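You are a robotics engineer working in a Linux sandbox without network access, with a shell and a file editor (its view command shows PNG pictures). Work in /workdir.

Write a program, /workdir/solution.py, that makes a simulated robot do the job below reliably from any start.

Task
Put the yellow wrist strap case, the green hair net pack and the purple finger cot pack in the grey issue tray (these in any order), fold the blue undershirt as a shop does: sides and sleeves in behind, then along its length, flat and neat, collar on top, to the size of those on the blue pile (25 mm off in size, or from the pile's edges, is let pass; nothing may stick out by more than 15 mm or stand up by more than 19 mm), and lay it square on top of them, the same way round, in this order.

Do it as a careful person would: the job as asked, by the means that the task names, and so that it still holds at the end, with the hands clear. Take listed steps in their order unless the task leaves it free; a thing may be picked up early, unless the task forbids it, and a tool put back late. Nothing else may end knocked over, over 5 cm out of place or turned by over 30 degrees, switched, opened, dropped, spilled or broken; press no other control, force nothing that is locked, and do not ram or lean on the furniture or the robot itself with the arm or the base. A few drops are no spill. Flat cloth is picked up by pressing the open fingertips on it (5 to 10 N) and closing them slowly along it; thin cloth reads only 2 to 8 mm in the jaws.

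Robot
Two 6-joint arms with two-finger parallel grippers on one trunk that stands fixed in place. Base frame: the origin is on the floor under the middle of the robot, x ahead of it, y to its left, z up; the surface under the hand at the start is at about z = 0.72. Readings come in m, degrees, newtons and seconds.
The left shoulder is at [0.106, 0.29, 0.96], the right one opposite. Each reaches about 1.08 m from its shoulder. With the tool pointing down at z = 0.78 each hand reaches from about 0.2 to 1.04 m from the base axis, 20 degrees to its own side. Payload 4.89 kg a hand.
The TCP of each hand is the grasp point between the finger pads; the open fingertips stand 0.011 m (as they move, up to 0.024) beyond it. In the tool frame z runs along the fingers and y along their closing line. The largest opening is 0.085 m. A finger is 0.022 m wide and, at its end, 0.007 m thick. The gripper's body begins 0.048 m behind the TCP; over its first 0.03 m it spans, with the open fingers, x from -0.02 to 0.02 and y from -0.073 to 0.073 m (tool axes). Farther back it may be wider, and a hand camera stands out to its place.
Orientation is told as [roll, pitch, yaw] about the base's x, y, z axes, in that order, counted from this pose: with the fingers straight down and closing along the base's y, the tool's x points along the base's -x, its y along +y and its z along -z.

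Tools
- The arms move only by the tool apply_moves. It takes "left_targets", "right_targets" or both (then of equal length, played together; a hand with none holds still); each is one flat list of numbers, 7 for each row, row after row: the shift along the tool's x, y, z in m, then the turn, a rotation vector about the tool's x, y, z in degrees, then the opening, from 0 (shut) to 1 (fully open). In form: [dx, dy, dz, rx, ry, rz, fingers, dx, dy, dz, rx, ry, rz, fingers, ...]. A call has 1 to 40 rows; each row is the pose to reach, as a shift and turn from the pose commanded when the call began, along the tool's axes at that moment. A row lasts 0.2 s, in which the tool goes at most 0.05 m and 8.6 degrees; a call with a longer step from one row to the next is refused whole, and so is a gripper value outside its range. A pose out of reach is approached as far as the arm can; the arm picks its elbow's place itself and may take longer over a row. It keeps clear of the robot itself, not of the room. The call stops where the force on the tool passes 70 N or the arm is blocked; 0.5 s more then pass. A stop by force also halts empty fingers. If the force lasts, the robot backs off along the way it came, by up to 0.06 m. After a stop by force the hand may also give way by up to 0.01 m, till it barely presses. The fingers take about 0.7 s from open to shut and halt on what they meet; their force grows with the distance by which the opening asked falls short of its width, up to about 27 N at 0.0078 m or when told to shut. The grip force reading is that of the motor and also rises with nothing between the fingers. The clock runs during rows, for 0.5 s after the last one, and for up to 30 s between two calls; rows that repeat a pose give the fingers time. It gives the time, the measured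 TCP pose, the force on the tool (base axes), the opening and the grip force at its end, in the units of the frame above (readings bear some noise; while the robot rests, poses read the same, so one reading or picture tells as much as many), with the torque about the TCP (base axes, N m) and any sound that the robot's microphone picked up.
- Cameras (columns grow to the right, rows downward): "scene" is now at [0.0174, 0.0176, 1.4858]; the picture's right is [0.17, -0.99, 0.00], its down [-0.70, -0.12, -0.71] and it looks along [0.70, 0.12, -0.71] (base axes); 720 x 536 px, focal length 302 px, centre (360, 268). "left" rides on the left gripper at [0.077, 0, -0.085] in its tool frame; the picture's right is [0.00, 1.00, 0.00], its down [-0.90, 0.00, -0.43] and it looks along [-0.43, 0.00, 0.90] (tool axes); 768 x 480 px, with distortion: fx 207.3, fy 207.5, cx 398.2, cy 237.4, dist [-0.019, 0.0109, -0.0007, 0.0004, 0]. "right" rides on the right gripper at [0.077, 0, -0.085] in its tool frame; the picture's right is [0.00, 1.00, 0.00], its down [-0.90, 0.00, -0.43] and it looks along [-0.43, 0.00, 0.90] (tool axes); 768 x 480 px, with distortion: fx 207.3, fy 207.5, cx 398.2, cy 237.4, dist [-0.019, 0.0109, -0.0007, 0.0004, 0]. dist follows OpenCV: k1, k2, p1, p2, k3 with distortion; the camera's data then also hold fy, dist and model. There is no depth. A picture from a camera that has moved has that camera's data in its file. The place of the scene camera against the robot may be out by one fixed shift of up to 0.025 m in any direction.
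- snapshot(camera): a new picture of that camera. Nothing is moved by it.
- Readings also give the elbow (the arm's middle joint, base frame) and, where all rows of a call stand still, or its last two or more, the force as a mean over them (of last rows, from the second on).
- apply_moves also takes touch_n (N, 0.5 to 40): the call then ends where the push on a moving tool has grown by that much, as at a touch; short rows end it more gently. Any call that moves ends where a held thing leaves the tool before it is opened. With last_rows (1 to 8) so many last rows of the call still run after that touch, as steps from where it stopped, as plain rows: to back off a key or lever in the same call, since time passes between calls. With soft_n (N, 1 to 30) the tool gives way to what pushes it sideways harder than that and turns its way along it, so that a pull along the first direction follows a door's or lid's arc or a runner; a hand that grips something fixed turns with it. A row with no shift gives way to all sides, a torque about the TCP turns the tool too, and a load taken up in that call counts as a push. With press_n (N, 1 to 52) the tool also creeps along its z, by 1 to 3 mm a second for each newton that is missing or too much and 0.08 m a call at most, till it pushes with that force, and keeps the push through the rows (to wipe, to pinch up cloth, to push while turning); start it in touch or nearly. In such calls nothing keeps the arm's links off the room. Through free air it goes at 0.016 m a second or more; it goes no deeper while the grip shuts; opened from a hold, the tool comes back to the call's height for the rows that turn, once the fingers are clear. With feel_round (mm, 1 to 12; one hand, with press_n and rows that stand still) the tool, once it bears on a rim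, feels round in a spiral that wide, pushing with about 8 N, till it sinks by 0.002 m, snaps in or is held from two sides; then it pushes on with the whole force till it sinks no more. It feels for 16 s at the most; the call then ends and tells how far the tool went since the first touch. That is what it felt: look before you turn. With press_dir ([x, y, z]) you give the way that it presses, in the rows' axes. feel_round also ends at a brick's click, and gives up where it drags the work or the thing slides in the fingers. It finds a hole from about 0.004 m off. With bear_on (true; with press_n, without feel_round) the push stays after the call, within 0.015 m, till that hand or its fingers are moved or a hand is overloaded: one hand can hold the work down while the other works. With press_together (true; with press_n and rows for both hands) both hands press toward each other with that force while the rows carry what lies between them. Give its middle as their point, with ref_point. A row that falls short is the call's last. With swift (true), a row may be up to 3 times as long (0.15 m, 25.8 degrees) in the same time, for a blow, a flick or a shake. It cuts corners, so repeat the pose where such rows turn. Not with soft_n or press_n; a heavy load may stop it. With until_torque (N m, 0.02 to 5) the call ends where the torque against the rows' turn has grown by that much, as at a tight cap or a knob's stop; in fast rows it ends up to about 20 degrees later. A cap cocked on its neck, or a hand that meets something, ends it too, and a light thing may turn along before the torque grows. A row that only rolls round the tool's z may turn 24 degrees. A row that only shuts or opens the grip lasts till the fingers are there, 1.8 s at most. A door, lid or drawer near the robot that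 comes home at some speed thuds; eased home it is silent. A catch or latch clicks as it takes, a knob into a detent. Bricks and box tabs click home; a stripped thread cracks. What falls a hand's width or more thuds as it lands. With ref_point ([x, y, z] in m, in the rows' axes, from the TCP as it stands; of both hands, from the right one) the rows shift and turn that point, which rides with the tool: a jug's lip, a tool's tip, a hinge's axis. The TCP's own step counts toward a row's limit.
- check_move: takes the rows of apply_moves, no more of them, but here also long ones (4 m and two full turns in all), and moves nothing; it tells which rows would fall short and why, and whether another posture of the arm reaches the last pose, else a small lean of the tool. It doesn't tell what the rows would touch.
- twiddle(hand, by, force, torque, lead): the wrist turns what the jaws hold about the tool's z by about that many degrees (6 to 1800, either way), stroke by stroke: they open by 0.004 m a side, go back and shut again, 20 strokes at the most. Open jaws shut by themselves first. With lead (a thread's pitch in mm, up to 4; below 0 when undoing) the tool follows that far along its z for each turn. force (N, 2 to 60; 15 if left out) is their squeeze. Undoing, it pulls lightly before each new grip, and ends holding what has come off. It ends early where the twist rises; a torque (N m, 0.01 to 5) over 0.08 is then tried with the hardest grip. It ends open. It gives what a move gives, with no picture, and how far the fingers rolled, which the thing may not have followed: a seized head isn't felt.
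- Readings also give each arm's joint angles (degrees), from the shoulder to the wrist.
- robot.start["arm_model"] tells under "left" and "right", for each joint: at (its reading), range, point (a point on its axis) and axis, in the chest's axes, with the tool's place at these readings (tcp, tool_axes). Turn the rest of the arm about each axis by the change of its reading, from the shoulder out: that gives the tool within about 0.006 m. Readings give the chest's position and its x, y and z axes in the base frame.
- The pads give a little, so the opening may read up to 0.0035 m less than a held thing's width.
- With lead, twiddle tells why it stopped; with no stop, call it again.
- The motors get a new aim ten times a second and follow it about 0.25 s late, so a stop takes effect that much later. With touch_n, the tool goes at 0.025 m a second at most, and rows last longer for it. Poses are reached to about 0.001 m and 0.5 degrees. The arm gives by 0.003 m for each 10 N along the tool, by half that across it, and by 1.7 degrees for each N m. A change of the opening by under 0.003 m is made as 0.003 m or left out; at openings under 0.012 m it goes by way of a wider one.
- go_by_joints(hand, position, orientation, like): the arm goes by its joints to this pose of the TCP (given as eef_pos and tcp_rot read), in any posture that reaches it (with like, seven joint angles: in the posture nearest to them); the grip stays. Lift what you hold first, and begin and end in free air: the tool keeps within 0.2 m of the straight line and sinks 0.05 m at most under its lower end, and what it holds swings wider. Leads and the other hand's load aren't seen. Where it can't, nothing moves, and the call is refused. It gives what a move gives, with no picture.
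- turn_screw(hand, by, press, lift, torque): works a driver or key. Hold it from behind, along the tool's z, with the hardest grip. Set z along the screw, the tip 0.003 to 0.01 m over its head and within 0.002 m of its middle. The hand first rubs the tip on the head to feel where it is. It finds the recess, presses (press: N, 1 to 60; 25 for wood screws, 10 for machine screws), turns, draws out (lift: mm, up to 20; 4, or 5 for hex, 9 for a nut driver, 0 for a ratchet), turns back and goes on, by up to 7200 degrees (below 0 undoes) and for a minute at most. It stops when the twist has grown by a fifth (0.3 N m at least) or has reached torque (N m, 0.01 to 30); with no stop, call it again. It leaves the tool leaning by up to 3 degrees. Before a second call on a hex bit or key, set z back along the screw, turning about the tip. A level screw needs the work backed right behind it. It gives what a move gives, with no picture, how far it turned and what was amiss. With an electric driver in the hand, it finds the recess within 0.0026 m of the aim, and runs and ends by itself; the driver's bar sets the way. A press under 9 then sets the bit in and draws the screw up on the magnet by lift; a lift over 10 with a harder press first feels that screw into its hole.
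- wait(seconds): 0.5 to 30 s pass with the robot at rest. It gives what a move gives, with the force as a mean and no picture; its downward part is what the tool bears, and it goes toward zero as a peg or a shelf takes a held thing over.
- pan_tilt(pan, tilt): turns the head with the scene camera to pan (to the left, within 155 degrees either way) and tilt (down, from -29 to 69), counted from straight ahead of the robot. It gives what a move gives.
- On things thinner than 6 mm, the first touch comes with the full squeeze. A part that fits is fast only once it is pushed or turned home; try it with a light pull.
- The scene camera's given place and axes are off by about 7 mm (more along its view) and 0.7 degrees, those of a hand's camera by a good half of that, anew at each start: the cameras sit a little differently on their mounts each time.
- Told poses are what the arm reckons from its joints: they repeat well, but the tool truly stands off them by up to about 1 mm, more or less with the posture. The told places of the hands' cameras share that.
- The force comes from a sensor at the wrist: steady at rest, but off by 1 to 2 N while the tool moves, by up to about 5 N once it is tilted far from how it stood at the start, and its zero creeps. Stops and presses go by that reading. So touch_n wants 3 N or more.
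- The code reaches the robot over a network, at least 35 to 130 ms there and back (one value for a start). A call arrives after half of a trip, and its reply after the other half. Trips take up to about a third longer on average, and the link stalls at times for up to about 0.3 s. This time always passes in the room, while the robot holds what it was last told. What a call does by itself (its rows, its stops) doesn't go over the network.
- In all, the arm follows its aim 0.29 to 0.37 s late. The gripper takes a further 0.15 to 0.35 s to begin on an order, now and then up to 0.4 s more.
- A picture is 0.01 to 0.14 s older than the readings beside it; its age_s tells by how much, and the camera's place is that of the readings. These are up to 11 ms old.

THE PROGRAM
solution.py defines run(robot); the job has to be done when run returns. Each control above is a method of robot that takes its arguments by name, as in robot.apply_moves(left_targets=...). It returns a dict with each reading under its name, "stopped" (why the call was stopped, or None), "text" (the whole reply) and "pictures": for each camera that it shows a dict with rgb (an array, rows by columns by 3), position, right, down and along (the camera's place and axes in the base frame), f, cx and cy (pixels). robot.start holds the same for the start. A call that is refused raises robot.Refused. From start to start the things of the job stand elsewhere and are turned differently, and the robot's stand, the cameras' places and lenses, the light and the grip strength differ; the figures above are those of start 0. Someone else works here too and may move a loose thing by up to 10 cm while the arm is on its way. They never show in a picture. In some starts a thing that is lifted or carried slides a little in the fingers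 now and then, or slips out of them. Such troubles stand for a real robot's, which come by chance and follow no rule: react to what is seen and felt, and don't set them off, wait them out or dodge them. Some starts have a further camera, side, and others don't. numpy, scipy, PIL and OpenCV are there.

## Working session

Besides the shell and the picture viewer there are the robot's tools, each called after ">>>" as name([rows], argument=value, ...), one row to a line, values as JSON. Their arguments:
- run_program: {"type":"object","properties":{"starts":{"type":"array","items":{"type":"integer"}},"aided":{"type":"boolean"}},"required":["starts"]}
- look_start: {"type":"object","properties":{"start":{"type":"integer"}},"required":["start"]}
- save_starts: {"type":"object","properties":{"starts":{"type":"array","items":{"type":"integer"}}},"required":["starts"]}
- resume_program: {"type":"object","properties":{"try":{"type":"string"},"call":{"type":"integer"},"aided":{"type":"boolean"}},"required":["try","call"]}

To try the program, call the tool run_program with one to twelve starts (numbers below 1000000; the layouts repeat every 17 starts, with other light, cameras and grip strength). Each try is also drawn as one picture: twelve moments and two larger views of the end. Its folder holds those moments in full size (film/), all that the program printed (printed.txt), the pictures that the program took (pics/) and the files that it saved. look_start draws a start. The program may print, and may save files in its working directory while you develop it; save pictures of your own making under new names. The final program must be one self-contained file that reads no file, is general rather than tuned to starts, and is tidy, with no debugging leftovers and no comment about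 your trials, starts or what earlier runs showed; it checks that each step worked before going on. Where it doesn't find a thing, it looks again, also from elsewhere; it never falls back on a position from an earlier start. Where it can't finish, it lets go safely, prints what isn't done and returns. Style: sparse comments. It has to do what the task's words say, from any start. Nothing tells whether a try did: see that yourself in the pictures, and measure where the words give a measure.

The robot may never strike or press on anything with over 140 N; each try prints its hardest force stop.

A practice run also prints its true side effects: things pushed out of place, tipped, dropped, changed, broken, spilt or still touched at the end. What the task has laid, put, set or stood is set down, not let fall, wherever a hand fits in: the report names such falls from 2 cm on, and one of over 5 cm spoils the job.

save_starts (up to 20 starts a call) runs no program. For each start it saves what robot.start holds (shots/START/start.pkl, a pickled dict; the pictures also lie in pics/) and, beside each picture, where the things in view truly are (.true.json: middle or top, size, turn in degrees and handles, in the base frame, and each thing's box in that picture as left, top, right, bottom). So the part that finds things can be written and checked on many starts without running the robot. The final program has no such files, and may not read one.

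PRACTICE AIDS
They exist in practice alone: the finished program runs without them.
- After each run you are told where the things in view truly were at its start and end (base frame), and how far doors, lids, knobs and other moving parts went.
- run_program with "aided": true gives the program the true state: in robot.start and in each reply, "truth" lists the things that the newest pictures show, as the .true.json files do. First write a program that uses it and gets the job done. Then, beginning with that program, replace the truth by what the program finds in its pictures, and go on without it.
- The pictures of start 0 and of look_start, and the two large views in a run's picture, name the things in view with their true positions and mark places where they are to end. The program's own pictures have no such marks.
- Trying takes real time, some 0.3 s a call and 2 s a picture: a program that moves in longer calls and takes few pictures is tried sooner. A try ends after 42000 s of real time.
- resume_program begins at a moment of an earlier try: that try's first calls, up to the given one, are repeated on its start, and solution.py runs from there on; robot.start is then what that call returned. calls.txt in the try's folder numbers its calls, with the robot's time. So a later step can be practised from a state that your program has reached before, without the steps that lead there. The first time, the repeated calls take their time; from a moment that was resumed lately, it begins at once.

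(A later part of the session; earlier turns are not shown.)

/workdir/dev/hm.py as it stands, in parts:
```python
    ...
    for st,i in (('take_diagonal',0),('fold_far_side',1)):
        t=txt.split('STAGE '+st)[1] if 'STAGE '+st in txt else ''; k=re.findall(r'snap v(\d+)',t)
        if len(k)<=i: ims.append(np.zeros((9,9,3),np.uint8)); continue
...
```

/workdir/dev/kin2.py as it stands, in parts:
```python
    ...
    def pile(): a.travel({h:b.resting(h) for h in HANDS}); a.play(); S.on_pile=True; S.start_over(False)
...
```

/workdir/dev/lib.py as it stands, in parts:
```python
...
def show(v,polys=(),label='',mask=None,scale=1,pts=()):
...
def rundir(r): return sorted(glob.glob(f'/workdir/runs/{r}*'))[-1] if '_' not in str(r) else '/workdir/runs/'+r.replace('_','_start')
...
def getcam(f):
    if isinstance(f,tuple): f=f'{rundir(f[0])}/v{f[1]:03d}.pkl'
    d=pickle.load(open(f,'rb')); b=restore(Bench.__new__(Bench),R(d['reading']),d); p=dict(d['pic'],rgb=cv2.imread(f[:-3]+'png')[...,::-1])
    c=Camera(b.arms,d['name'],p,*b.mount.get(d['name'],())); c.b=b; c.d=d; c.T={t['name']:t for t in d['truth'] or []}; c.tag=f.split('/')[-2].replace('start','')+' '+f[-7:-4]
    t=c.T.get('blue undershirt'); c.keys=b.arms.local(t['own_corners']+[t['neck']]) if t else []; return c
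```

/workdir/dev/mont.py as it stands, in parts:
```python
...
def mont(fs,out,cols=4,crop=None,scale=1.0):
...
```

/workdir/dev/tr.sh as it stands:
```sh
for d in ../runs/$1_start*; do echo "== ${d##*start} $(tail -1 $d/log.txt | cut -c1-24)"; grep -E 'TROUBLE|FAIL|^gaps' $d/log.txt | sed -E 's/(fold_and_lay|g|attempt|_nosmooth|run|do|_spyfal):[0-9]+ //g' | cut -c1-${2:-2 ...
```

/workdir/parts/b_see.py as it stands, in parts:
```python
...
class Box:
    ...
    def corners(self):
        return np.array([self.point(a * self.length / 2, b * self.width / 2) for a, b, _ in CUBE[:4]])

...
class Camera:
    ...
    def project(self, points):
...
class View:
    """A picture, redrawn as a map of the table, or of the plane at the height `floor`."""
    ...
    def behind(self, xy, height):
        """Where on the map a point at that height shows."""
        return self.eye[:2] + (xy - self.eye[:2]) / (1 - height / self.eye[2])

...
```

View /workdir/v/b.png

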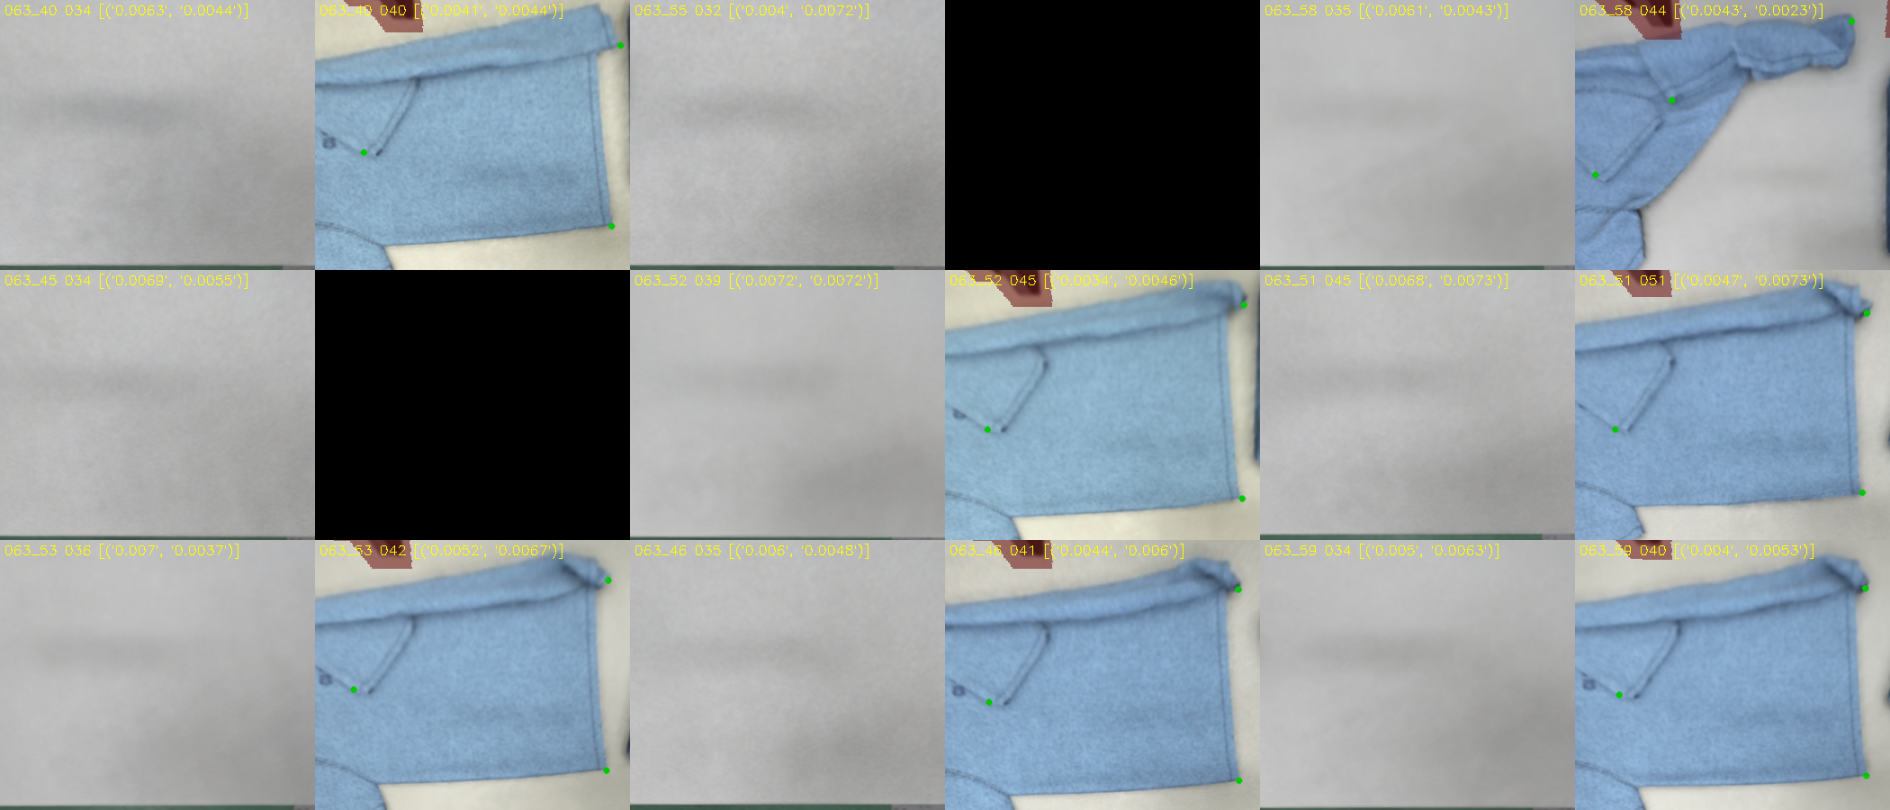

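```bash
cd /workdir/dev; python fin.py 063_52,063_51,063_53,063_46,063_59 last
```

```text
063_52 56 out near,right / far,left [[-24.0, 8.0], [-2.0, -1.0]] 1.1s
063_52 62 out near,right / far,left [[-22.0, 9.0], [-2.0, -1.0]] 0.9s
063_51 62 out near,right / far,left [[-8.0, -2.0], [-8.0, 7.0]] 0.9s
063_51 65 out near,right / far,left [[-7.0, -2.0], [-8.0, 5.0]] 0.9s
063_53 53 out near,right / far,left [[7.0, -10.0], [-18.0, 13.0]] 0.9s
063_53 59 out near,right / far,left [[8.0, -7.0], [-18.0, 15.0]] 0.9s
063_46 52 out near,right / far,left [[-2.0, -2.0], [-16.0, 7.0]] 0.9s
063_46 58 out near,right / far,left [[-1.0, 2.0], [-13.0, 5.0]] 1.0s
063_59 51 out near,right / far,left [[-1.0, -2.0], [-8.0, 2.0]] 0.9s
063_59 57 out near,right / far,left [[-0.0, -0.0], [-8.0, 5.0]] 0.9s
```

View /workdir/v/a.png

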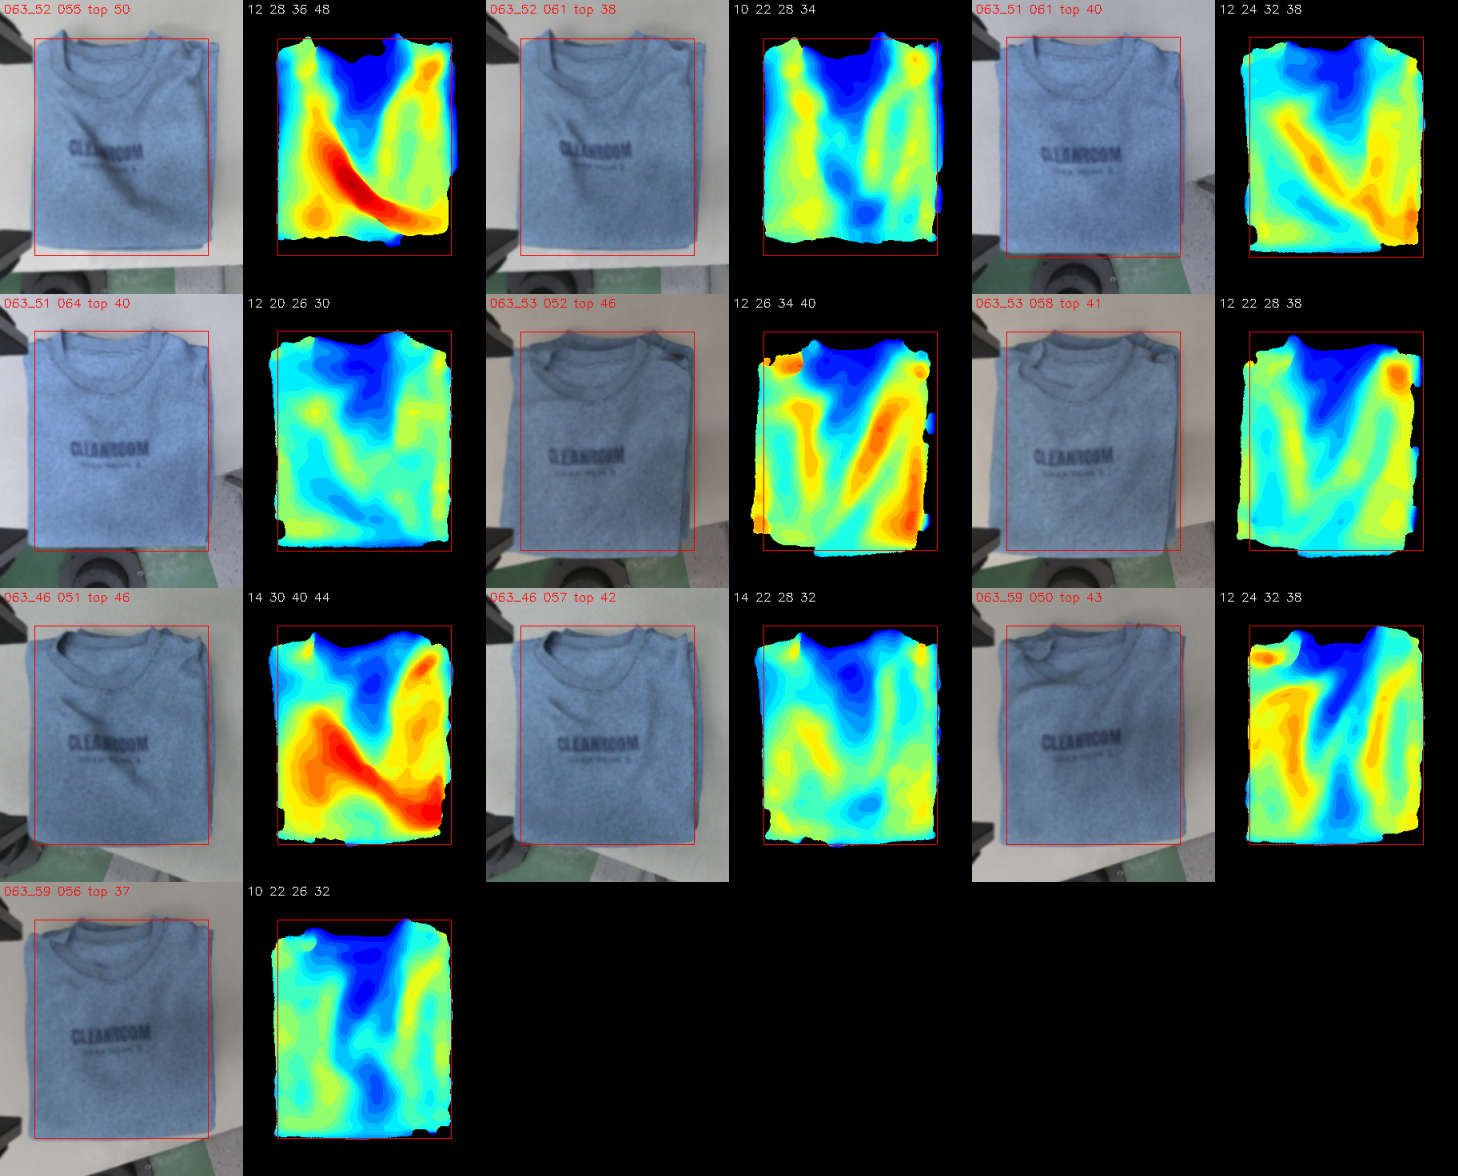

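```bash
cd /workdir/dev; cat > st.py <<'E'
"""st.py runs stage n [skip] [scale]: n snaps from that stage on, a row a run"""
from lib import *
import re
ims=[]; n=int(sys.argv[3]); A=sys.argv[4:]+['','']; skip=int(A[0] or 0)
for r in sys.argv[1].split(','):
    txt=open(rundir(r)+'/log.txt').read(); K=re.findall(r'snap v(\d+)',txt.split('STAGE '+sys.argv[2],1)[1])[skip:skip+n]
    for k in K:
        c=getcam((r,int(k)))
        if c.name=='scene':
            u=c.project(np.array([0.25,c.b.pile.corners()[:,1].max()+0.36,0.05])); f=c.picture['f']; im=cv2.getRectSubPix(cv2.resize(np.ascontiguousarray(c.picture['rgb'][...,::-1]),None,fx=450/f,fy=450/f),(450,310),tuple((u*450/f).tolist())); cv2.putText(im,c.tag,(4,16),0,0.5,(0,255,255),1)
        else:
            y=c.b.pile.corners()[:,1].max(); v=View(c,x=(-0.06,0.56),y=(y,y+0.9)); im=show(v,[],c.tag,pts=[v.behind(p[:2],p[2]) for p in c.keys if p[2]<0.2])
        ims.append(im)
    ims+=[np.zeros((9,9,3),np.uint8)]*(n-len(K))
mont(ims,'/workdir/v/b.png',n if n>3 else 6,scale=float(A[1] or 0.65))
E
python st.py 063_40,063_55,063_58,063_45,063_52,063_46 take_diagonal 6
```

```text
(no output)
```

View /workdir/v/b.png

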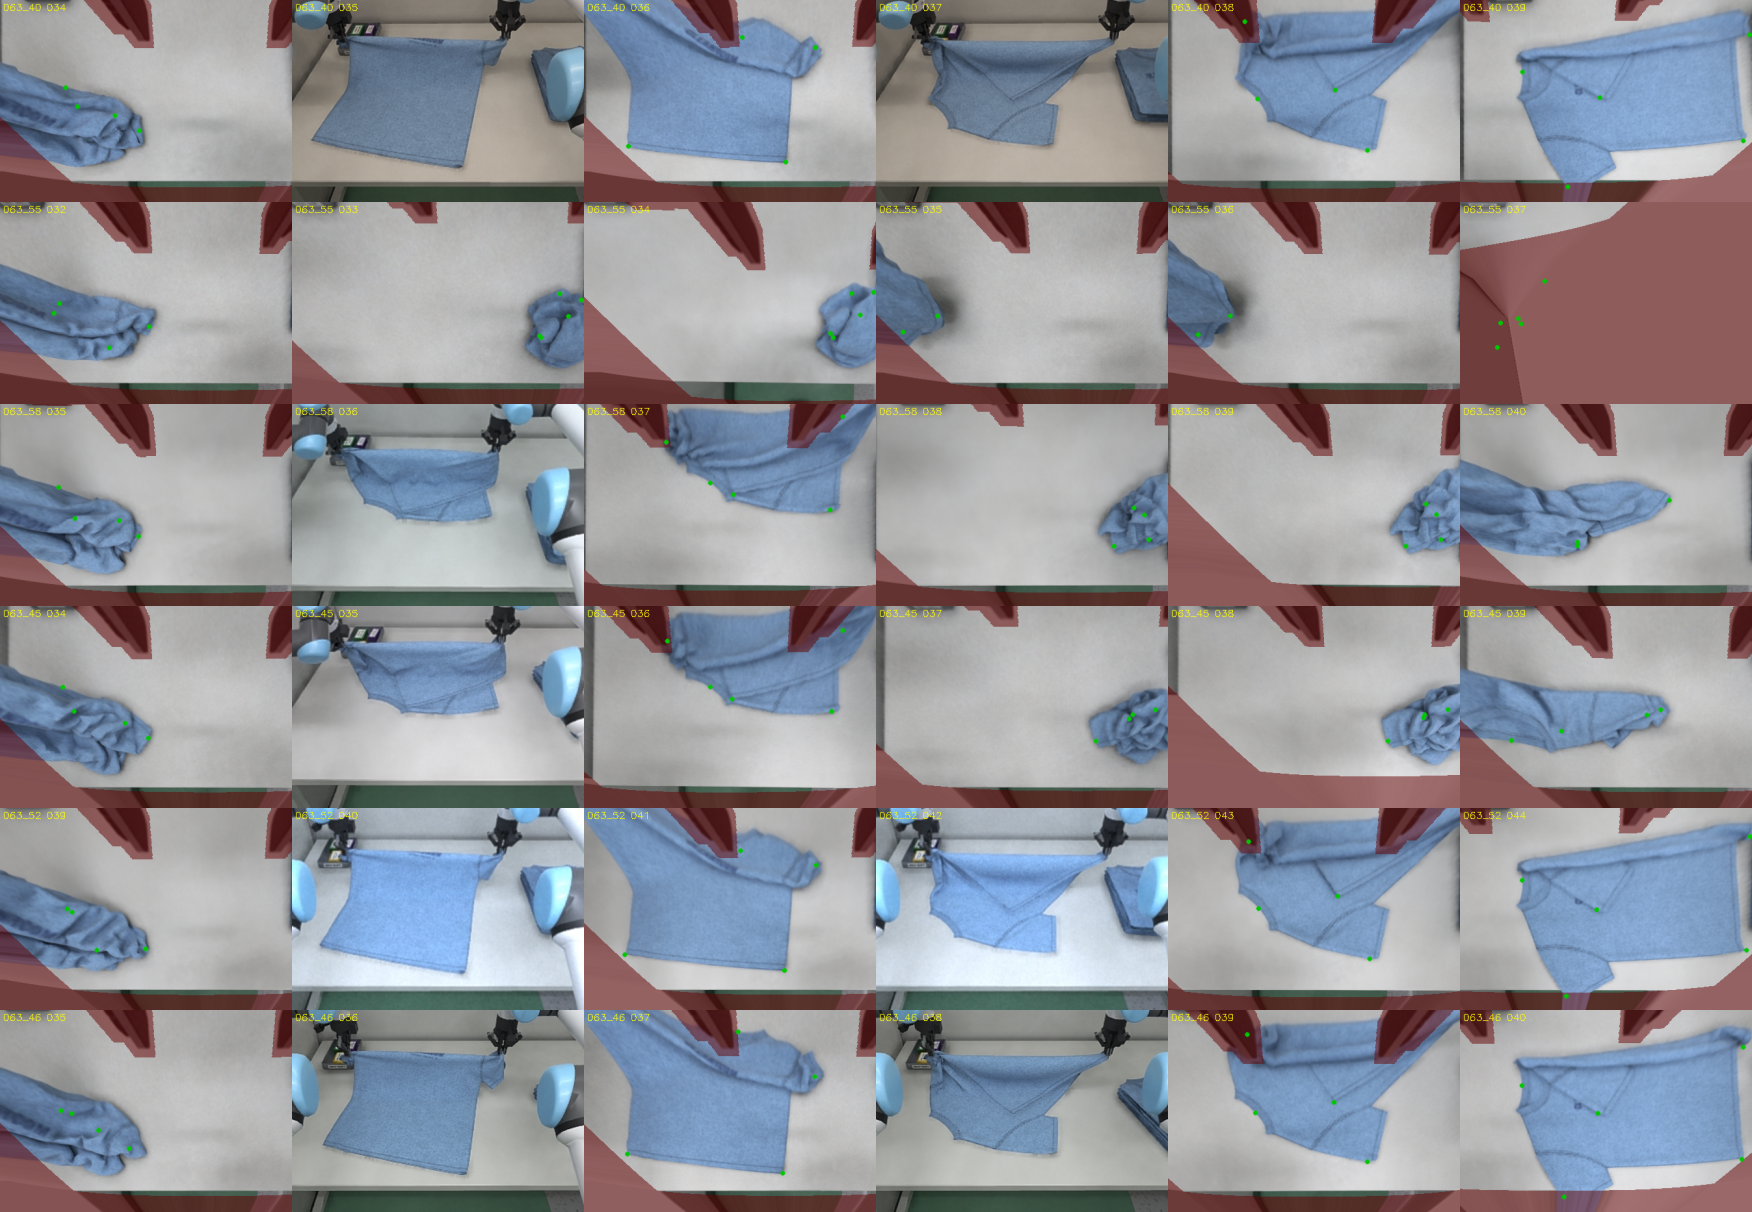

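```bash
cd /workdir/dev; python st.py 063_40,063_52,063_46,063_51 fold_far_side 4 0 0.9; for s in 40 52; do sed -n '/STAGE take_diagonal/,/STAGE fold_length/p' ../runs/063_start$s/log.txt | sed -E 's/ P0.*//; s/\[[0-9]+s t=/[/; s/STOP.*/STOP/; s/0\././g; s/, /,/g' | grep -v 'w.08.*w.08' | cut -c1-170; done
```

```text
STAGE take_diagonal t 112.9 None
#53 [114.8] 6 |l [.199,.428,.395] F[.0,.4,-.5] w.0063 |r [.159,-.011,.289] F[.2,.2,-.3] w.0851 
  snap v034 right [[.229,.379,.009],[.205,.273,.001],[.158,.199,.001],[.214,.44,.359],[.255,.354,.059]] top 1.114
#54 [119.5] 15 |l [.199,.429,.394] F[-.0,-.1,-.4] w.0063 |r [.131,.208,.024] F[1.1,-2.2,3.0] w.0044 
#55 [122.9] 14 |l [.119,.326,.544] F[-.2,-1.4,-1.0] w.0063 |r [.119,-.253,.544] F[.1,1.9,-1.3] w.0044 
#56 [124.3] 3 touch_n=3 |l [.119,.337,.544] F[-.1,-2.4,-.9] w.0063 |r [.12,-.265,.543] F[.0,3.4,-1.1] w.0044 STOP
#57 [129.0] 20 |l [.435,.438,.186] F[-.5,-.9,.6] w.0063 |r [.44,-.148,.186] F[-.6,1.4,.2] w.0044 
  snap v035 scene [[.135,.48,.003],[.041,.008,.011],[.466,-.16,.153],[.45,.455,.155],[.455,.101,.028]] top .909
#58 [132.8] 11 |l [.435,.438,.184] F[-.0,-.1,-.1] w.0063 |r [.16,-.013,.29] F[-.3,.3,-.6] w.0851 
  snap v036 right [[.111,.488,.002],[.063,.006,.011],[.383,-.077,.033],[.451,.455,.158],[.445,.14,.001]] top .898
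#59 [136.6] 15 |l [.435,.438,.185] F[-.3,.1,.3] w.0063 |r [.081,.028,.024] F[1.4,-.8,.4] w.003 
#60 [139.8] 13 |l [.12,.327,.544] F[.5,-.4,-1.5] w.0063 |r [.119,-.253,.545] F[-.5,.5,-1.5] w.003 
#61 [143.0] 3 touch_n=3 |l [.12,.381,.544] F[-.1,-1.8,-.8] w.0063 |r [.12,-.308,.545] F[-.1,2.1,-.7] w.003 STOP
#62 [147.7] 20 |l [.435,.437,.184] F[-.3,-.8,.3] w.0063 |r [.44,-.235,.185] F[-.1,1.4,-.7] w.003 
  snap v037 scene [[.284,.13,.006],[.437,-.236,.173],[.111,.015,.008],[.451,.454,.158],[.243,.365,.002]] top .9
#63 [15.5] 7 |l [.421,.338,.178] F[-.3,.4,-.3] w.0352 |r [.44,-.236,.184] F[-.3,.5,-.8] w.003 
STAGE take_neck t 15.5 None
#64 [152.5] 6 |l [.16,.169,.291] F[.1,.4,.7] w.0851 |r [.44,-.236,.184] F[-.6,.1,-.7] w.003 
  snap v038 left [[.281,.115,.006],[.437,-.237,.173],[.098,.017,.007],[.435,.36,.05],[.256,.351,.002]] top .893
#65 [154.9] 8 |l [.2,.29,.026] F[-1.2,.4,5.3] w.0355 |r [.44,-.236,.184] F[-.2,.3,-.6] w.003 
#66 [16.5] 1 |l [.201,.289,.027] F[.7,-.1,7.3] w.003 
#67 [164.5] 16 |l [.12,.327,.524] F[-.2,-.1,-.3] w.003 |r [.119,-.204,.624] F[-.7,.9,-.8] w.003 
#68 [168.6] 2 touch_n=3 |l [.12,.403,.51] F[-.1,-2.1,.0] w.003 |r [.12,-.28,.638] F[-.1,2.8,-1.3] w.003 STOP
#69 [173.2] 20 |l [.366,.437,.095] F[-.5,-1.3,.5] w.003 |r [.461,-.238,.138] F[-.7,1.1,-.1] w.003 
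#70 [175.2] 6 |l [.363,.431,.154] F[-.3,.1,.3] w.0348 |r [.46,-.234,.164] F[-.8,.6,-.4] w.0348 
STAGE fold_far_side t 175.2 None
#71 [177.1] 6 |l [.185,.339,.33] F[-.2,.5,.5] w.0851 |r [.461,-.234,.163] F[.0,.1,-.5] w.0348 
  snap v039 left [[.127,-.241,.002],[.449,-.256,.005],[.257,.2,.008],[-.016,.295,-.008],[.338,.435,.002]] top .757
  snap v040 right [[.127,-.241,.002],[.449,-.256,.005],[.257,.2,.008],[-.016,.295,-.008],[.338,.435,.002]] top .757
#73 [182.2] 9 |l [.202,.391,.023] F[-1.7,-.3,7.6] w.0507 |r [.23,-.208,.019] F[-1.0,.2,4.2] w.0703 
#74 [183.1] 1 |l [.202,.391,.023] F[-1.1,.1,7.3] w.0507 |r [.23,-.208,.019] F[-1.5,-.4,7.2] w.0703 
#75 [184.8] 3 |l [.202,.391,.026] F[-1.0,.3,7.7] w.0041 |r [.23,-.208,.027] F[-.6,-.4,5.9] w.0115 
#76 [186.8] 7 |l [.15,.326,.543] F[.1,-.3,-1.0] w.0041 |r [.15,-.293,.545] F[-.3,1.4,-1.2] w.0044 
#77 [188.3] 1 touch_n=3 |l [.15,.337,.544] F[.1,-2.5,-.1] w.0041 |r [.149,-.302,.545] F[-.3,2.7,-1.2] w.0044 STOP
#78 [193.1] 20 |l [.436,.437,.093] F[-.2,-.3,.4] w.0041 |r [.44,-.181,.094] F[-.3,.4,-.4] w.0044 
#79 [194.9] 6 |l [.491,.434,.158] F[-.1,.6,-.3] w.0348 |r [.482,-.16,.158] F[.4,-.0,-1.0] w.0352 
STAGE fold_near_side t 194.9 None
#80 [197.1] 6 |l [.186,.339,.33] F[.0,.5,.4] w.0851 |r [.482,-.16,.159] F[.1,-.2,-.9] w.0352 
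  snap v041 left [[.427,-.186,.007],[.16,-.198,.006],[.031,.348,.007],[.302,.356,.009],[.393,.477,.002]] top .744
  snap v042 right [[.427,-.186,.007],[.16,-.198,.006],[.031,.348,.007],[.302,.356,.009],[.393,.477,.002]] top .744
#82 [203.3] 17 |l [.008,.325,.027] F[-1.4,-3.7,25.4] w.0067 |r [.172,-.19,.093] F[.3,-.4,-1.7] w.0466 STOP
FAIL run:1760 run:1805 do:1706 attempt:1672 _spyfal:1793 fold_and_lay:1656 g:1789 attempt:1044 fold_near_side:1422 scoop:1206 check_grip:1225 check:1216 _spyplay:1766 pla
STAGE take_diagonal t 141.2 None
#66 [143.0] 5 |l [.2,.311,.393] F[.4,.0,-.6] w.0072 |r [.159,-.128,.289] F[.0,.2,.2] w.0851 
  snap v039 right [[.239,.283,.004],[.124,.211,.001],[.128,.061,.001],[.217,.319,.358],[.221,.231,.06]] top 1.115
#67 [146.9] 15 |l [.2,.31,.394] F[-.2,.5,-.9] w.0072 |r [.125,.079,.025] F[-.4,-1.4,4.0] w.0072 
#68 [15.4] 13 |l [.12,.24,.544] F[-.2,-1.2,-1.5] w.0072 |r [.12,-.339,.544] F[-.2,1.8,-1.0] w.0072 
#69 [152.0] 3 touch_n=3 |l [.121,.255,.544] F[.3,-2.6,-1.6] w.0072 |r [.12,-.353,.544] F[.4,3.1,-.5] w.0076 STOP
#70 [156.7] 20 |l [.438,.321,.184] F[-.3,-1.4,-.5] w.0072 |r [.439,-.272,.185] F[.3,1.4,-.1] w.0072 
  snap v040 scene [[.137,.36,.011],[.037,-.106,.013],[.452,-.279,.159],[.454,.33,.146],[.434,-.021,.028]] top .916
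#71 [16.9] 11 |l [.437,.321,.183] F[.3,.2,-1.0] w.0072 |r [.16,-.131,.29] F[-.2,.6,.0] w.0851 
  snap v041 right [[.109,.37,.01],[.062,-.108,.013],[.361,-.199,.028],[.454,.331,.149],[.428,.027,.002]] top .899
#72 [164.8] 15 |l [.437,.321,.183] F[.0,-.3,-.7] w.0072 |r [.082,-.088,.024] F[.3,.5,-.1] w.0027 
#73 [168.8] 12 |l [.12,.242,.544] F[-.3,-.4,-1.3] w.0072 |r [.12,-.341,.544] F[.1,.5,-1.0] w.0027 
#74 [171.9] 3 touch_n=3 |l [.12,.295,.543] F[-.4,-2.2,-2.0] w.0072 |r [.12,-.394,.544] F[.1,2.6,-.5] w.0027 STOP
#75 [176.8] 20 |l [.438,.32,.182] F[-.2,-.6,-.9] w.0072 |r [.439,-.354,.184] F[-.1,1.8,-.5] w.0027 
  snap v042 scene [[.283,.007,.012],[.434,-.355,.172],[.11,-.11,.006],[.454,.33,.15],[.236,.243,.002]] top .9
#76 [18.6] 7 |l [.418,.22,.177] F[.2,.3,-.8] w.0353 |r [.439,-.354,.184] F[-.3,.6,-.5] w.0027 
STAGE take_neck t 18.6 None
#77 [182.4] 6 |l [.158,.05,.29] F[-.9,.5,-.2] w.0847 |r [.439,-.354,.184] F[-.3,.4,-.2] w.0027 
  snap v043 left [[.28,-.01,.016],[.434,-.355,.171],[.097,-.109,.004],[.422,.242,.033],[.251,.23,.002]] top .899
#78 [184.9] 8 |l [.194,.165,.025] F[-.3,.6,4.0] w.035 |r [.438,-.354,.184] F[.3,.7,-.8] w.0027 
#79 [185.8] 1 |l [.195,.165,.025] F[-1.0,1.1,6.9] w.0353 
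#80 [187.3] 1 |l [.195,.165,.026] F[.5,.0,7.1] w.0027 
#81 [191.0] 15 |l [.119,.24,.524] F[-.1,-.5,-1.0] w.0023 |r [.119,-.29,.624] F[-.1,.5,-1.1] w.0027 
#82 [195.1] 2 touch_n=3 |l [.12,.313,.511] F[-.1,-1.6,-.9] w.0023 |r [.121,-.363,.638] F[-.3,2.2,-1.5] w.0027 STOP
#83 [20.6] 20 |l [.368,.32,.093] F[-.2,-.6,-.3] w.0023 |r [.458,-.349,.136] F[-.4,1.6,-.6] w.0027 
#84 [203.1] 6 |l [.369,.315,.151] F[-.1,.3,-.7] w.0357 |r [.455,-.345,.16] F[.2,.0,-.2] w.035 
STAGE fold_far_side t 203.1 None
#85 [205.9] 6 |l [.184,.221,.33] F[-.4,.4,-.3] w.0851 |r [.455,-.345,.16] F[.0,.4,.3] w.035 
  snap v044 left [[.123,-.357,.01],[.456,-.357,.017],[.245,.092,.009],[-.019,.182,-.005],[.338,.318,.002]] top .761
  snap v045 right [[.123,-.357,.01],[.456,-.357,.017],[.245,.092,.009],[-.019,.182,-.005],[.338,.318,.002]] top .761
#87 [21.4] 9 |l [.199,.277,.023] F[-1.3,.1,5.4] w.0502 |r [.223,-.323,.018] F[.0,1.0,5.7] w.0703 
#88 [212.9] 3 |l [.198,.276,.026] F[.1,.7,6.7] w.0034 |r [.223,-.323,.027] F[-.1,.3,6.6] w.0046 
#89 [215.9] 7 |l [.15,.241,.544] F[-.2,-.5,-1.0] w.0034 |r [.15,-.379,.545] F[.3,1.1,-.7] w.0046 
#90 [217.3] 1 touch_n=3 |l [.15,.251,.543] F[.1,-2.5,-.7] w.0034 |r [.15,-.389,.544] F[-.1,3.0,-.8] w.0046 STOP
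#91 [222.0] 20 |l [.439,.32,.095] F[.0,-.2,.0] w.0034 |r [.44,-.299,.095] F[-.6,.6,-.5] w.0046 
#92 [224.8] 6 |l [.476,.319,.159] F[-.4,.7,-.2] w.0357 |r [.475,-.274,.158] F[-.2,.1,.7] w.0357 
STAGE fold_near_side t 224.8 None
#93 [227.6] 6 |l [.184,.22,.33] F[-.3,.7,.1] w.0851 |r [.475,-.275,.159] F[-.1,.3,.2] w.0357 
  snap v046 left [[.43,-.304,.008],[.164,-.318,.01],[.03,.225,.007],[.304,.235,.012],[.391,.357,.002]] top .745
  snap v047 right [[.43,-.304,.008],[.164,-.318,.01],[.03,.225,.007],[.304,.235,.012],[.391,.357,.002]] top .745
#95 [234.2] 17 |l [.026,.204,.025] F[-1.4,.8,1.3] w.0023 |r [.173,-.311,.093] F[.3,-.1,-.1] w.0467 
#96 [238.3] 17 |l [.041,.202,.034] F[-.8,.4,-.8] w.0023 |r [.181,-.304,.024] F[.3,.4,.8] w.0023 
#97 [244.0] 25 |l [.23,.213,.047] F[1.6,-1.7,-1.9] w.0023 |r [.151,-.294,.043] F[.3,-.2,-2.6] w.0023 
#98 [245.7] 5 |l [.261,.209,.138] F[1.5,-1.2,-2.4] w.0353 |r [.182,-.298,.134] F[.6,-.8,-2.4] w.0353 
STAGE fold_length t 245.7 None
```

```bash
cd /workdir && ls && wc -l parts/* && cat mk.sh && cat parts/a_core.py
```

```text
__pycache__
dev
mk.sh
old
parts
parts_bak_049
parts_bak_056
parts_bak_057
parts_bak_061
pics
runs
shots
solution.py
start0
v
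  311 parts/a_core.py
  375 parts/b_see.py
  343 parts/d_bench.py
   65 parts/dbg.py
  242 parts/e_cloth.py
  390 parts/f_shirt.py
   54 parts/g_run.py
 1780 total
(cat parts/?_*.py parts/dbg.py; python dev/states.py; for n in "$@"; do cat dev/$n.py; done) > solution.py; python -m py_compile solution.py
import contextlib
import functools
import itertools
import math

import cv2
import numpy as np
from scipy import ndimage, optimize
from scipy.spatial import cKDTree
from scipy.spatial.distance import cdist
from scipy.spatial.transform import Rotation

HANDS = ("left", "right")
SIDE = {"left": 1, "right": -1}
OTHER = {"left": "right", "right": "left"}
UP = np.array([0.0, 0.0, 1.0])
SPAN = np.array([-1.0, 1.0])
TOOL_DOWN = np.diag([-1.0, 1.0, -1.0])
CUBE = np.array([[x, y, z] for z in (1, -1) for x, y in ((-1, 1), (-1, -1), (1, -1), (1, 1))], float)
JAW = 0.085
TABLE_HEIGHT, TABLE_WIDTH, WALL_GAP = 0.72, 1.4, 0.012
UPPER_ARM, FOREARM, WRIST_OFFSET, WRIST_LINK, TOOL_LINK = 0.425, 0.392, 0.134, 0.1, 0.242


class Trouble(Exception):
    """A step did not work."""


class Missed(Trouble):
    """A grip found no cloth, so the shirt still lies as it did."""


class WrongEnd(Trouble):
    """The right hand holds a sleeve instead of the hem."""


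# ---------------------------------------------------------------- geometry

def norm(v):
    return float(np.linalg.norm(v))


def unit(v):
    return np.asarray(v, float) / max(norm(v), 1e-9)


def heading(v):
    return math.degrees(math.atan2(v[1], v[0]))


def direction(degrees):
    return np.array([math.cos(math.radians(degrees)), math.sin(math.radians(degrees))])


def across(v):
    return np.array([-v[1], v[0]])


def wrap(angle, period=360.0):
    return (angle + period / 2) % period - period / 2


def at(xy, z):
    return np.array([xy[0], xy[1], z], float)


def turn(axis, degrees):
    return Rotation.from_rotvec(unit(axis) * degrees, degrees=True).as_matrix()


def tool(yaw=0.0, lean=0.0):
    """Fingers down, then tipped by `lean` toward the heading `yaw`; the jaws close across it."""
    return turn(UP, yaw) @ turn([0, 1, 0], -lean) @ TOOL_DOWN


def tip_drop(axes, width):
    """How far the lowest point of the fingers lies under the TCP."""
    reach = 0.0245 - 0.057 + math.sqrt(0.057 ** 2 - (width / 2 - 0.005) ** 2)
    return reach * -axes[2, 2] + 0.011 * abs(axes[2, 0]) + width / 2 * abs(axes[2, 1])


# ---------------------------------------------------------------- arms

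class Pose:
    def __init__(self, p, axes, width):
        self.p, self.axes, self.width = np.array(p, float), axes, width

    def but(self, p=None, axes=None, width=None, by=0.0):
        return Pose(np.add(self.p if p is None else p, by),
                    self.axes if axes is None else axes,
                    self.width if width is None else width)

    def yaw(self):
        x, y, _ = self.axes.T
        return heading([y[1] - x[0], -y[0] - x[1]])

    def turn_to(self, other):
        return Rotation.from_matrix(self.axes.T @ other.axes).as_rotvec(degrees=True)

    def toward(self, other, f, spin):
        return Pose(self.p + (other.p - self.p) * f, self.axes @ turn(spin, norm(spin) * f),
                    self.width + (other.width - self.width) * f)

    def solids(self, slack=0.0):
        """The gripper as boxes, each given by its corners."""
        half, tip = self.width / 2, tip_drop(TOOL_DOWN, self.width)
        parts = (([0, half + 0.005, tip - 0.019], [0.0125, 0.007, 0.021]),
                 ([0, half + 0.011, tip - 0.027], [0.011, 0.008, 0.02]),
                 ([0, half + 0.018, tip - 0.056], [0.018, 0.017, 0.019]),
                 ([0, half * 0.7 + 0.022, tip - 0.08], [0.02, 0.03, 0.016]),
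                 ([0, 0.015, -0.08], [0.034, 0.025, 0.012]))
        return [self.p + (np.multiply(middle, [1, side, 1]) + CUBE * np.add(size, slack)) @ self.axes.T
                for side in (1, -1) for middle, size in parts]


class Arms:
    """Queues rows for both hands, in the table's frame: x from its front edge, z from its top."""

    def __init__(self, robot):
        self.robot = robot
        self.reading = robot.start
        self.walls, self.obstacles = SPAN * math.inf, []
        self.clear()
        self.set_frame(UP * TABLE_HEIGHT, np.eye(3))

    def clear(self):
        self.queue = {h: [] for h in HANDS}

    def set_frame(self, origin, frame):
        self.origin, self.frame = origin, frame
        chest = np.array(self.reading["chest position"])
        self.base = {h: self.local(chest + [0.06, 0.42 * SIDE[h], 0.0]) for h in HANDS}
        self.sent = {h: self.measured(h) for h in HANDS}

    def local(self, point):
        return (np.asarray(point) - self.origin) @ self.frame

    def measured(self, hand):
        axes = Rotation.from_euler("xyz", self.reading[hand + "_tcp_rot"], degrees=True).as_matrix()
        return Pose(self.local(self.reading[hand + "_eef_pos"]), self.frame.T @ axes @ TOOL_DOWN,
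                    min(self.width(hand), JAW))

    def width(self, hand):
        return self.reading[hand + "_gripper_width"]

    def squeezes(self, hand):
        return self.reading[hand + "_finger_force"] > 4 and self.width(hand) > self.pose(hand).width + 0.0003

    def force(self, hand):
        return self.reading[hand + "_wrist_force"] @ self.frame

    def pose(self, hand):
        return self.queue[hand][-1] if self.queue[hand] else self.sent[hand]

    def bearing(self, hand, xy):
        """Heading of the arm's plane when the hand stands over xy."""
        v = np.asarray(xy)[:2] - self.base[hand][:2]
        return heading(v) + SIDE[hand] * math.degrees(math.asin(min(1.0, WRIST_OFFSET / norm(v))))

    def links(self, hand, p, axes, slack=1.0):
        """The arm's joints from the shoulder to the TCP, or None if the pose is out of reach."""
        base, side, z = self.base[hand], SIDE[hand], axes[:, 2]
        wrist = p - TOOL_LINK * z
        if norm((wrist - base)[:2]) < 0.2:
            return None
        out = at(direction(self.bearing(hand, wrist)), 0)
        pitch = at(across(out), 0)
        if abs(z @ pitch) > 0.94:
            return None
        link = unit(np.cross(z, pitch))
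        knuckle = wrist - WRIST_LINK * link
        r, h = (knuckle - base) @ out, knuckle[2] - base[2]
        cos = (r * r + h * h - UPPER_ARM ** 2 - FOREARM ** 2) / (2 * UPPER_ARM * FOREARM)
        if not -0.88 - 0.03 * slack < cos < 0.975 + 0.024 * slack:
            return None
        bend = math.acos(cos)
        lift = math.atan2(r, h) - math.atan2(FOREARM * math.sin(bend), UPPER_ARM + FOREARM * cos)
        nod = math.degrees(lift + bend + math.atan2(link[2], link @ out))
        if not (-1.6 < lift < 1.9 and -60 < nod < 268 + 6 * slack and axes[:, 0] @ link < 0.985):
            return None
        elbow = base + UPPER_ARM * (out * math.sin(lift) + UP * math.cos(lift))
        inward = -side * WRIST_OFFSET * pitch
        return np.array([base, base + inward, elbow + inward, elbow, knuckle - inward, knuckle, wrist, p])

    def roll(self, hand, pose):
        z = pose.axes[:, 2]
        link = np.cross(z, at(direction(self.bearing(hand, pose.p - TOOL_LINK * z) + 90), 0))
        return heading([-pose.axes[:, 0] @ link, pose.axes[:, 1] @ link])

    def reaches(self, hand, pose):
        if self.links(hand, pose.p, pose.axes, 0.0) is None:
            return False
        balls = self.balls(hand, pose)
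        return self.wall_gap(balls) > 0.016 and (balls[:80, 2] - balls[:80, 3]).min() > 0

    def overlap(self, pose, steepness=10.0):
        """How far the gripper would have to rise to clear the obstacles, whose sides count as slopes."""
        points = np.vstack(pose.solids())
        return max([(box.height - steepness * (box.outside(points) - 0.015).clip(0) - points[:, 2]).max()
                    for box in self.obstacles] + [-1.0])

    def wall_gap(self, balls):
        return ((self.walls - balls[:, 1:2]) * SPAN - balls[:, 3:]).min()

    def balls(self, hand, pose):
        """The arm as a chain of balls (x, y, z, radius), or None if the pose is out of reach."""
        links = self.links(hand, pose.p, pose.axes)
        if links is None:
            return None
        base, shoulder, upper, elbow, fore, knuckle, wrist, _ = links
        beyond = lambda a, b: a + 0.028 * unit(a - b)
        on_tool = lambda *v: pose.p + pose.axes @ v
        half = 0.035 + pose.width / 5
        starts, ends, radii = map(np.array, zip(
            (base, beyond(shoulder, base), 0.06), (shoulder, upper, 0.058), (beyond(upper, elbow), elbow, 0.06),
            (elbow, fore, 0.042), (beyond(fore, knuckle), knuckle, 0.042), (beyond(knuckle, wrist), wrist, 0.042),
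            (on_tool(0, 0, -0.27), on_tool(0, 0, -0.1), 0.042),
            (on_tool(0.04, 0, -0.12), on_tool(0.08, 0, -0.095), 0.022),
            (on_tool(0, -half, -0.075), on_tool(0, half, -0.075), 0.024),
            (on_tool(0, 0, -0.05), on_tool(0, 0, 0.01), 0.015)))
        return np.c_[np.linspace(starts, ends, 10, axis=1).reshape(-1, 3), np.repeat(radii, 10)]

    def gap(self, poses, walls=True):
        """Free space between the arms and to the walls; negative also if a pose is out of reach."""
        a, b = (self.balls(h, poses[h]) for h in HANDS)
        if a is None or b is None:
            return -1.0
        between = (cdist(a[:, :3], b[:, :3]) - a[:, 3:] - b[:, 3]).min()
        return min(between, self.wall_gap(a), self.wall_gap(b)) if walls else between

    def go(self, goals, speed=0.5, rows=1):
        """Queues straight moves that begin and end together."""
        if len(goals) > 1:
            self.level()
        spins = {}
        for hand, goal in goals.items():
            start = self.pose(hand)
            spins[hand] = start.turn_to(goal)
            if abs(self.roll(hand, goal) - self.roll(hand, start) - spins[hand][2]) > 180:
                spins[hand] -= 360 * unit(spins[hand])
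            rows = max(rows, math.ceil(norm(goal.p - start.p) / (0.2 * speed)),
                       math.ceil(norm(spins[hand]) / (8.4 if speed < 0.25 else 20)))
        for hand, goal in goals.items():
            start = self.pose(hand)
            self.queue[hand] += [start.toward(goal, (i + 1) / rows, spins[hand]) for i in range(rows)]

    def move(self, hand, p=None, axes=None, width=None, by=0.0, speed=0.5, rows=1):
        self.go({hand: self.pose(hand).but(p, axes, width, by)}, speed, rows)

    def clearance(self):
        """The least gap between the arms over the queued rows."""
        return min((self.gap({h: (self.queue[h][row:] + [self.pose(h)])[0] for h in HANDS})
                    for row in range(max(map(len, self.queue.values())))), default=1.0)

    def travel(self, goals, speed=0.6):
        """Queues a way through free air on which the arms keep apart."""
        self.level()
        before, best = self.queue, (-math.inf, None)
        singly = [{h: goal} for h, goal in goals.items()]
        upright = {}
        for hand, goal in goals.items():
            middle = (self.pose(hand).p + goal.p) / 2
            out = (middle - self.base[hand])[:2]
            middle = at(self.base[hand][:2] + unit(out) * np.clip(norm(out), 0.5, 0.75), max(middle[2], 0.2))
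            upright[hand] = Pose(middle, tool(self.bearing(hand, middle)), goal.width)
        for way in ([goals], singly, singly[::-1], [upright, goals], [upright] + singly, [upright] + singly[::-1]):
            self.queue = {h: list(rows) for h, rows in before.items()}
            for leg in way:
                self.go(leg, speed)
                self.level()
            best = max(best, (self.clearance(), self.queue), key=lambda b: b[0])
            if best[0] > min(0.03, self.gap(self.sent), self.gap({h: self.pose(h) for h in HANDS})) - 0.002:
                break
        self.queue = best[1]

    def level(self, extra=0):
        count = max(map(len, self.queue.values())) + extra
        for hand in HANDS:
            self.queue[hand] += [self.pose(hand)] * (count - len(self.queue[hand]))

    def play(self, **options):
        """Runs the queued rows; gives the reason if they were stopped."""
        hands = [h for h in HANDS if self.queue[h]]
        self.level()
        clearance, queue = self.clearance(), self.queue
        self.clear()
        if clearance < min(0.006, self.gap(self.sent) - 0.002):
            raise Trouble("a move is out of reach or brings the arms too close together")
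        for first in range(0, len(queue["left"]), 40):
            call, swift = dict(options), False
            for hand in hands:
                start, poses = self.sent[hand], queue[hand][first:first + 40]
                call[hand + "_targets"] = [
                    float(x) for q in poses
                    for x in (*(start.axes.T @ (q.p - start.p)), *start.turn_to(q), np.clip(q.width / JAW, 0, 1))]
                swift |= any(norm(b.p - a.p) > 0.0495 or norm(a.turn_to(b)) > 8.5
                             for a, b in zip([start] + poses, poses))
            if swift:
                call["swift"] = True
            self.reading = self.robot.apply_moves(**call)
            stopped = self.reading["stopped"]
            for hand in hands:
                aim, real = queue[hand][first:first + 40][-1], self.measured(hand)
                if norm(aim.turn_to(real)) > 4:
                    aim = real.but(width=aim.width)
                elif stopped or "press_n" in options or norm(aim.p - real.p) > 0.02:
                    aim = aim.but(real.p)
                self.sent[hand] = aim
            if stopped:
                return stopped
        return None
```

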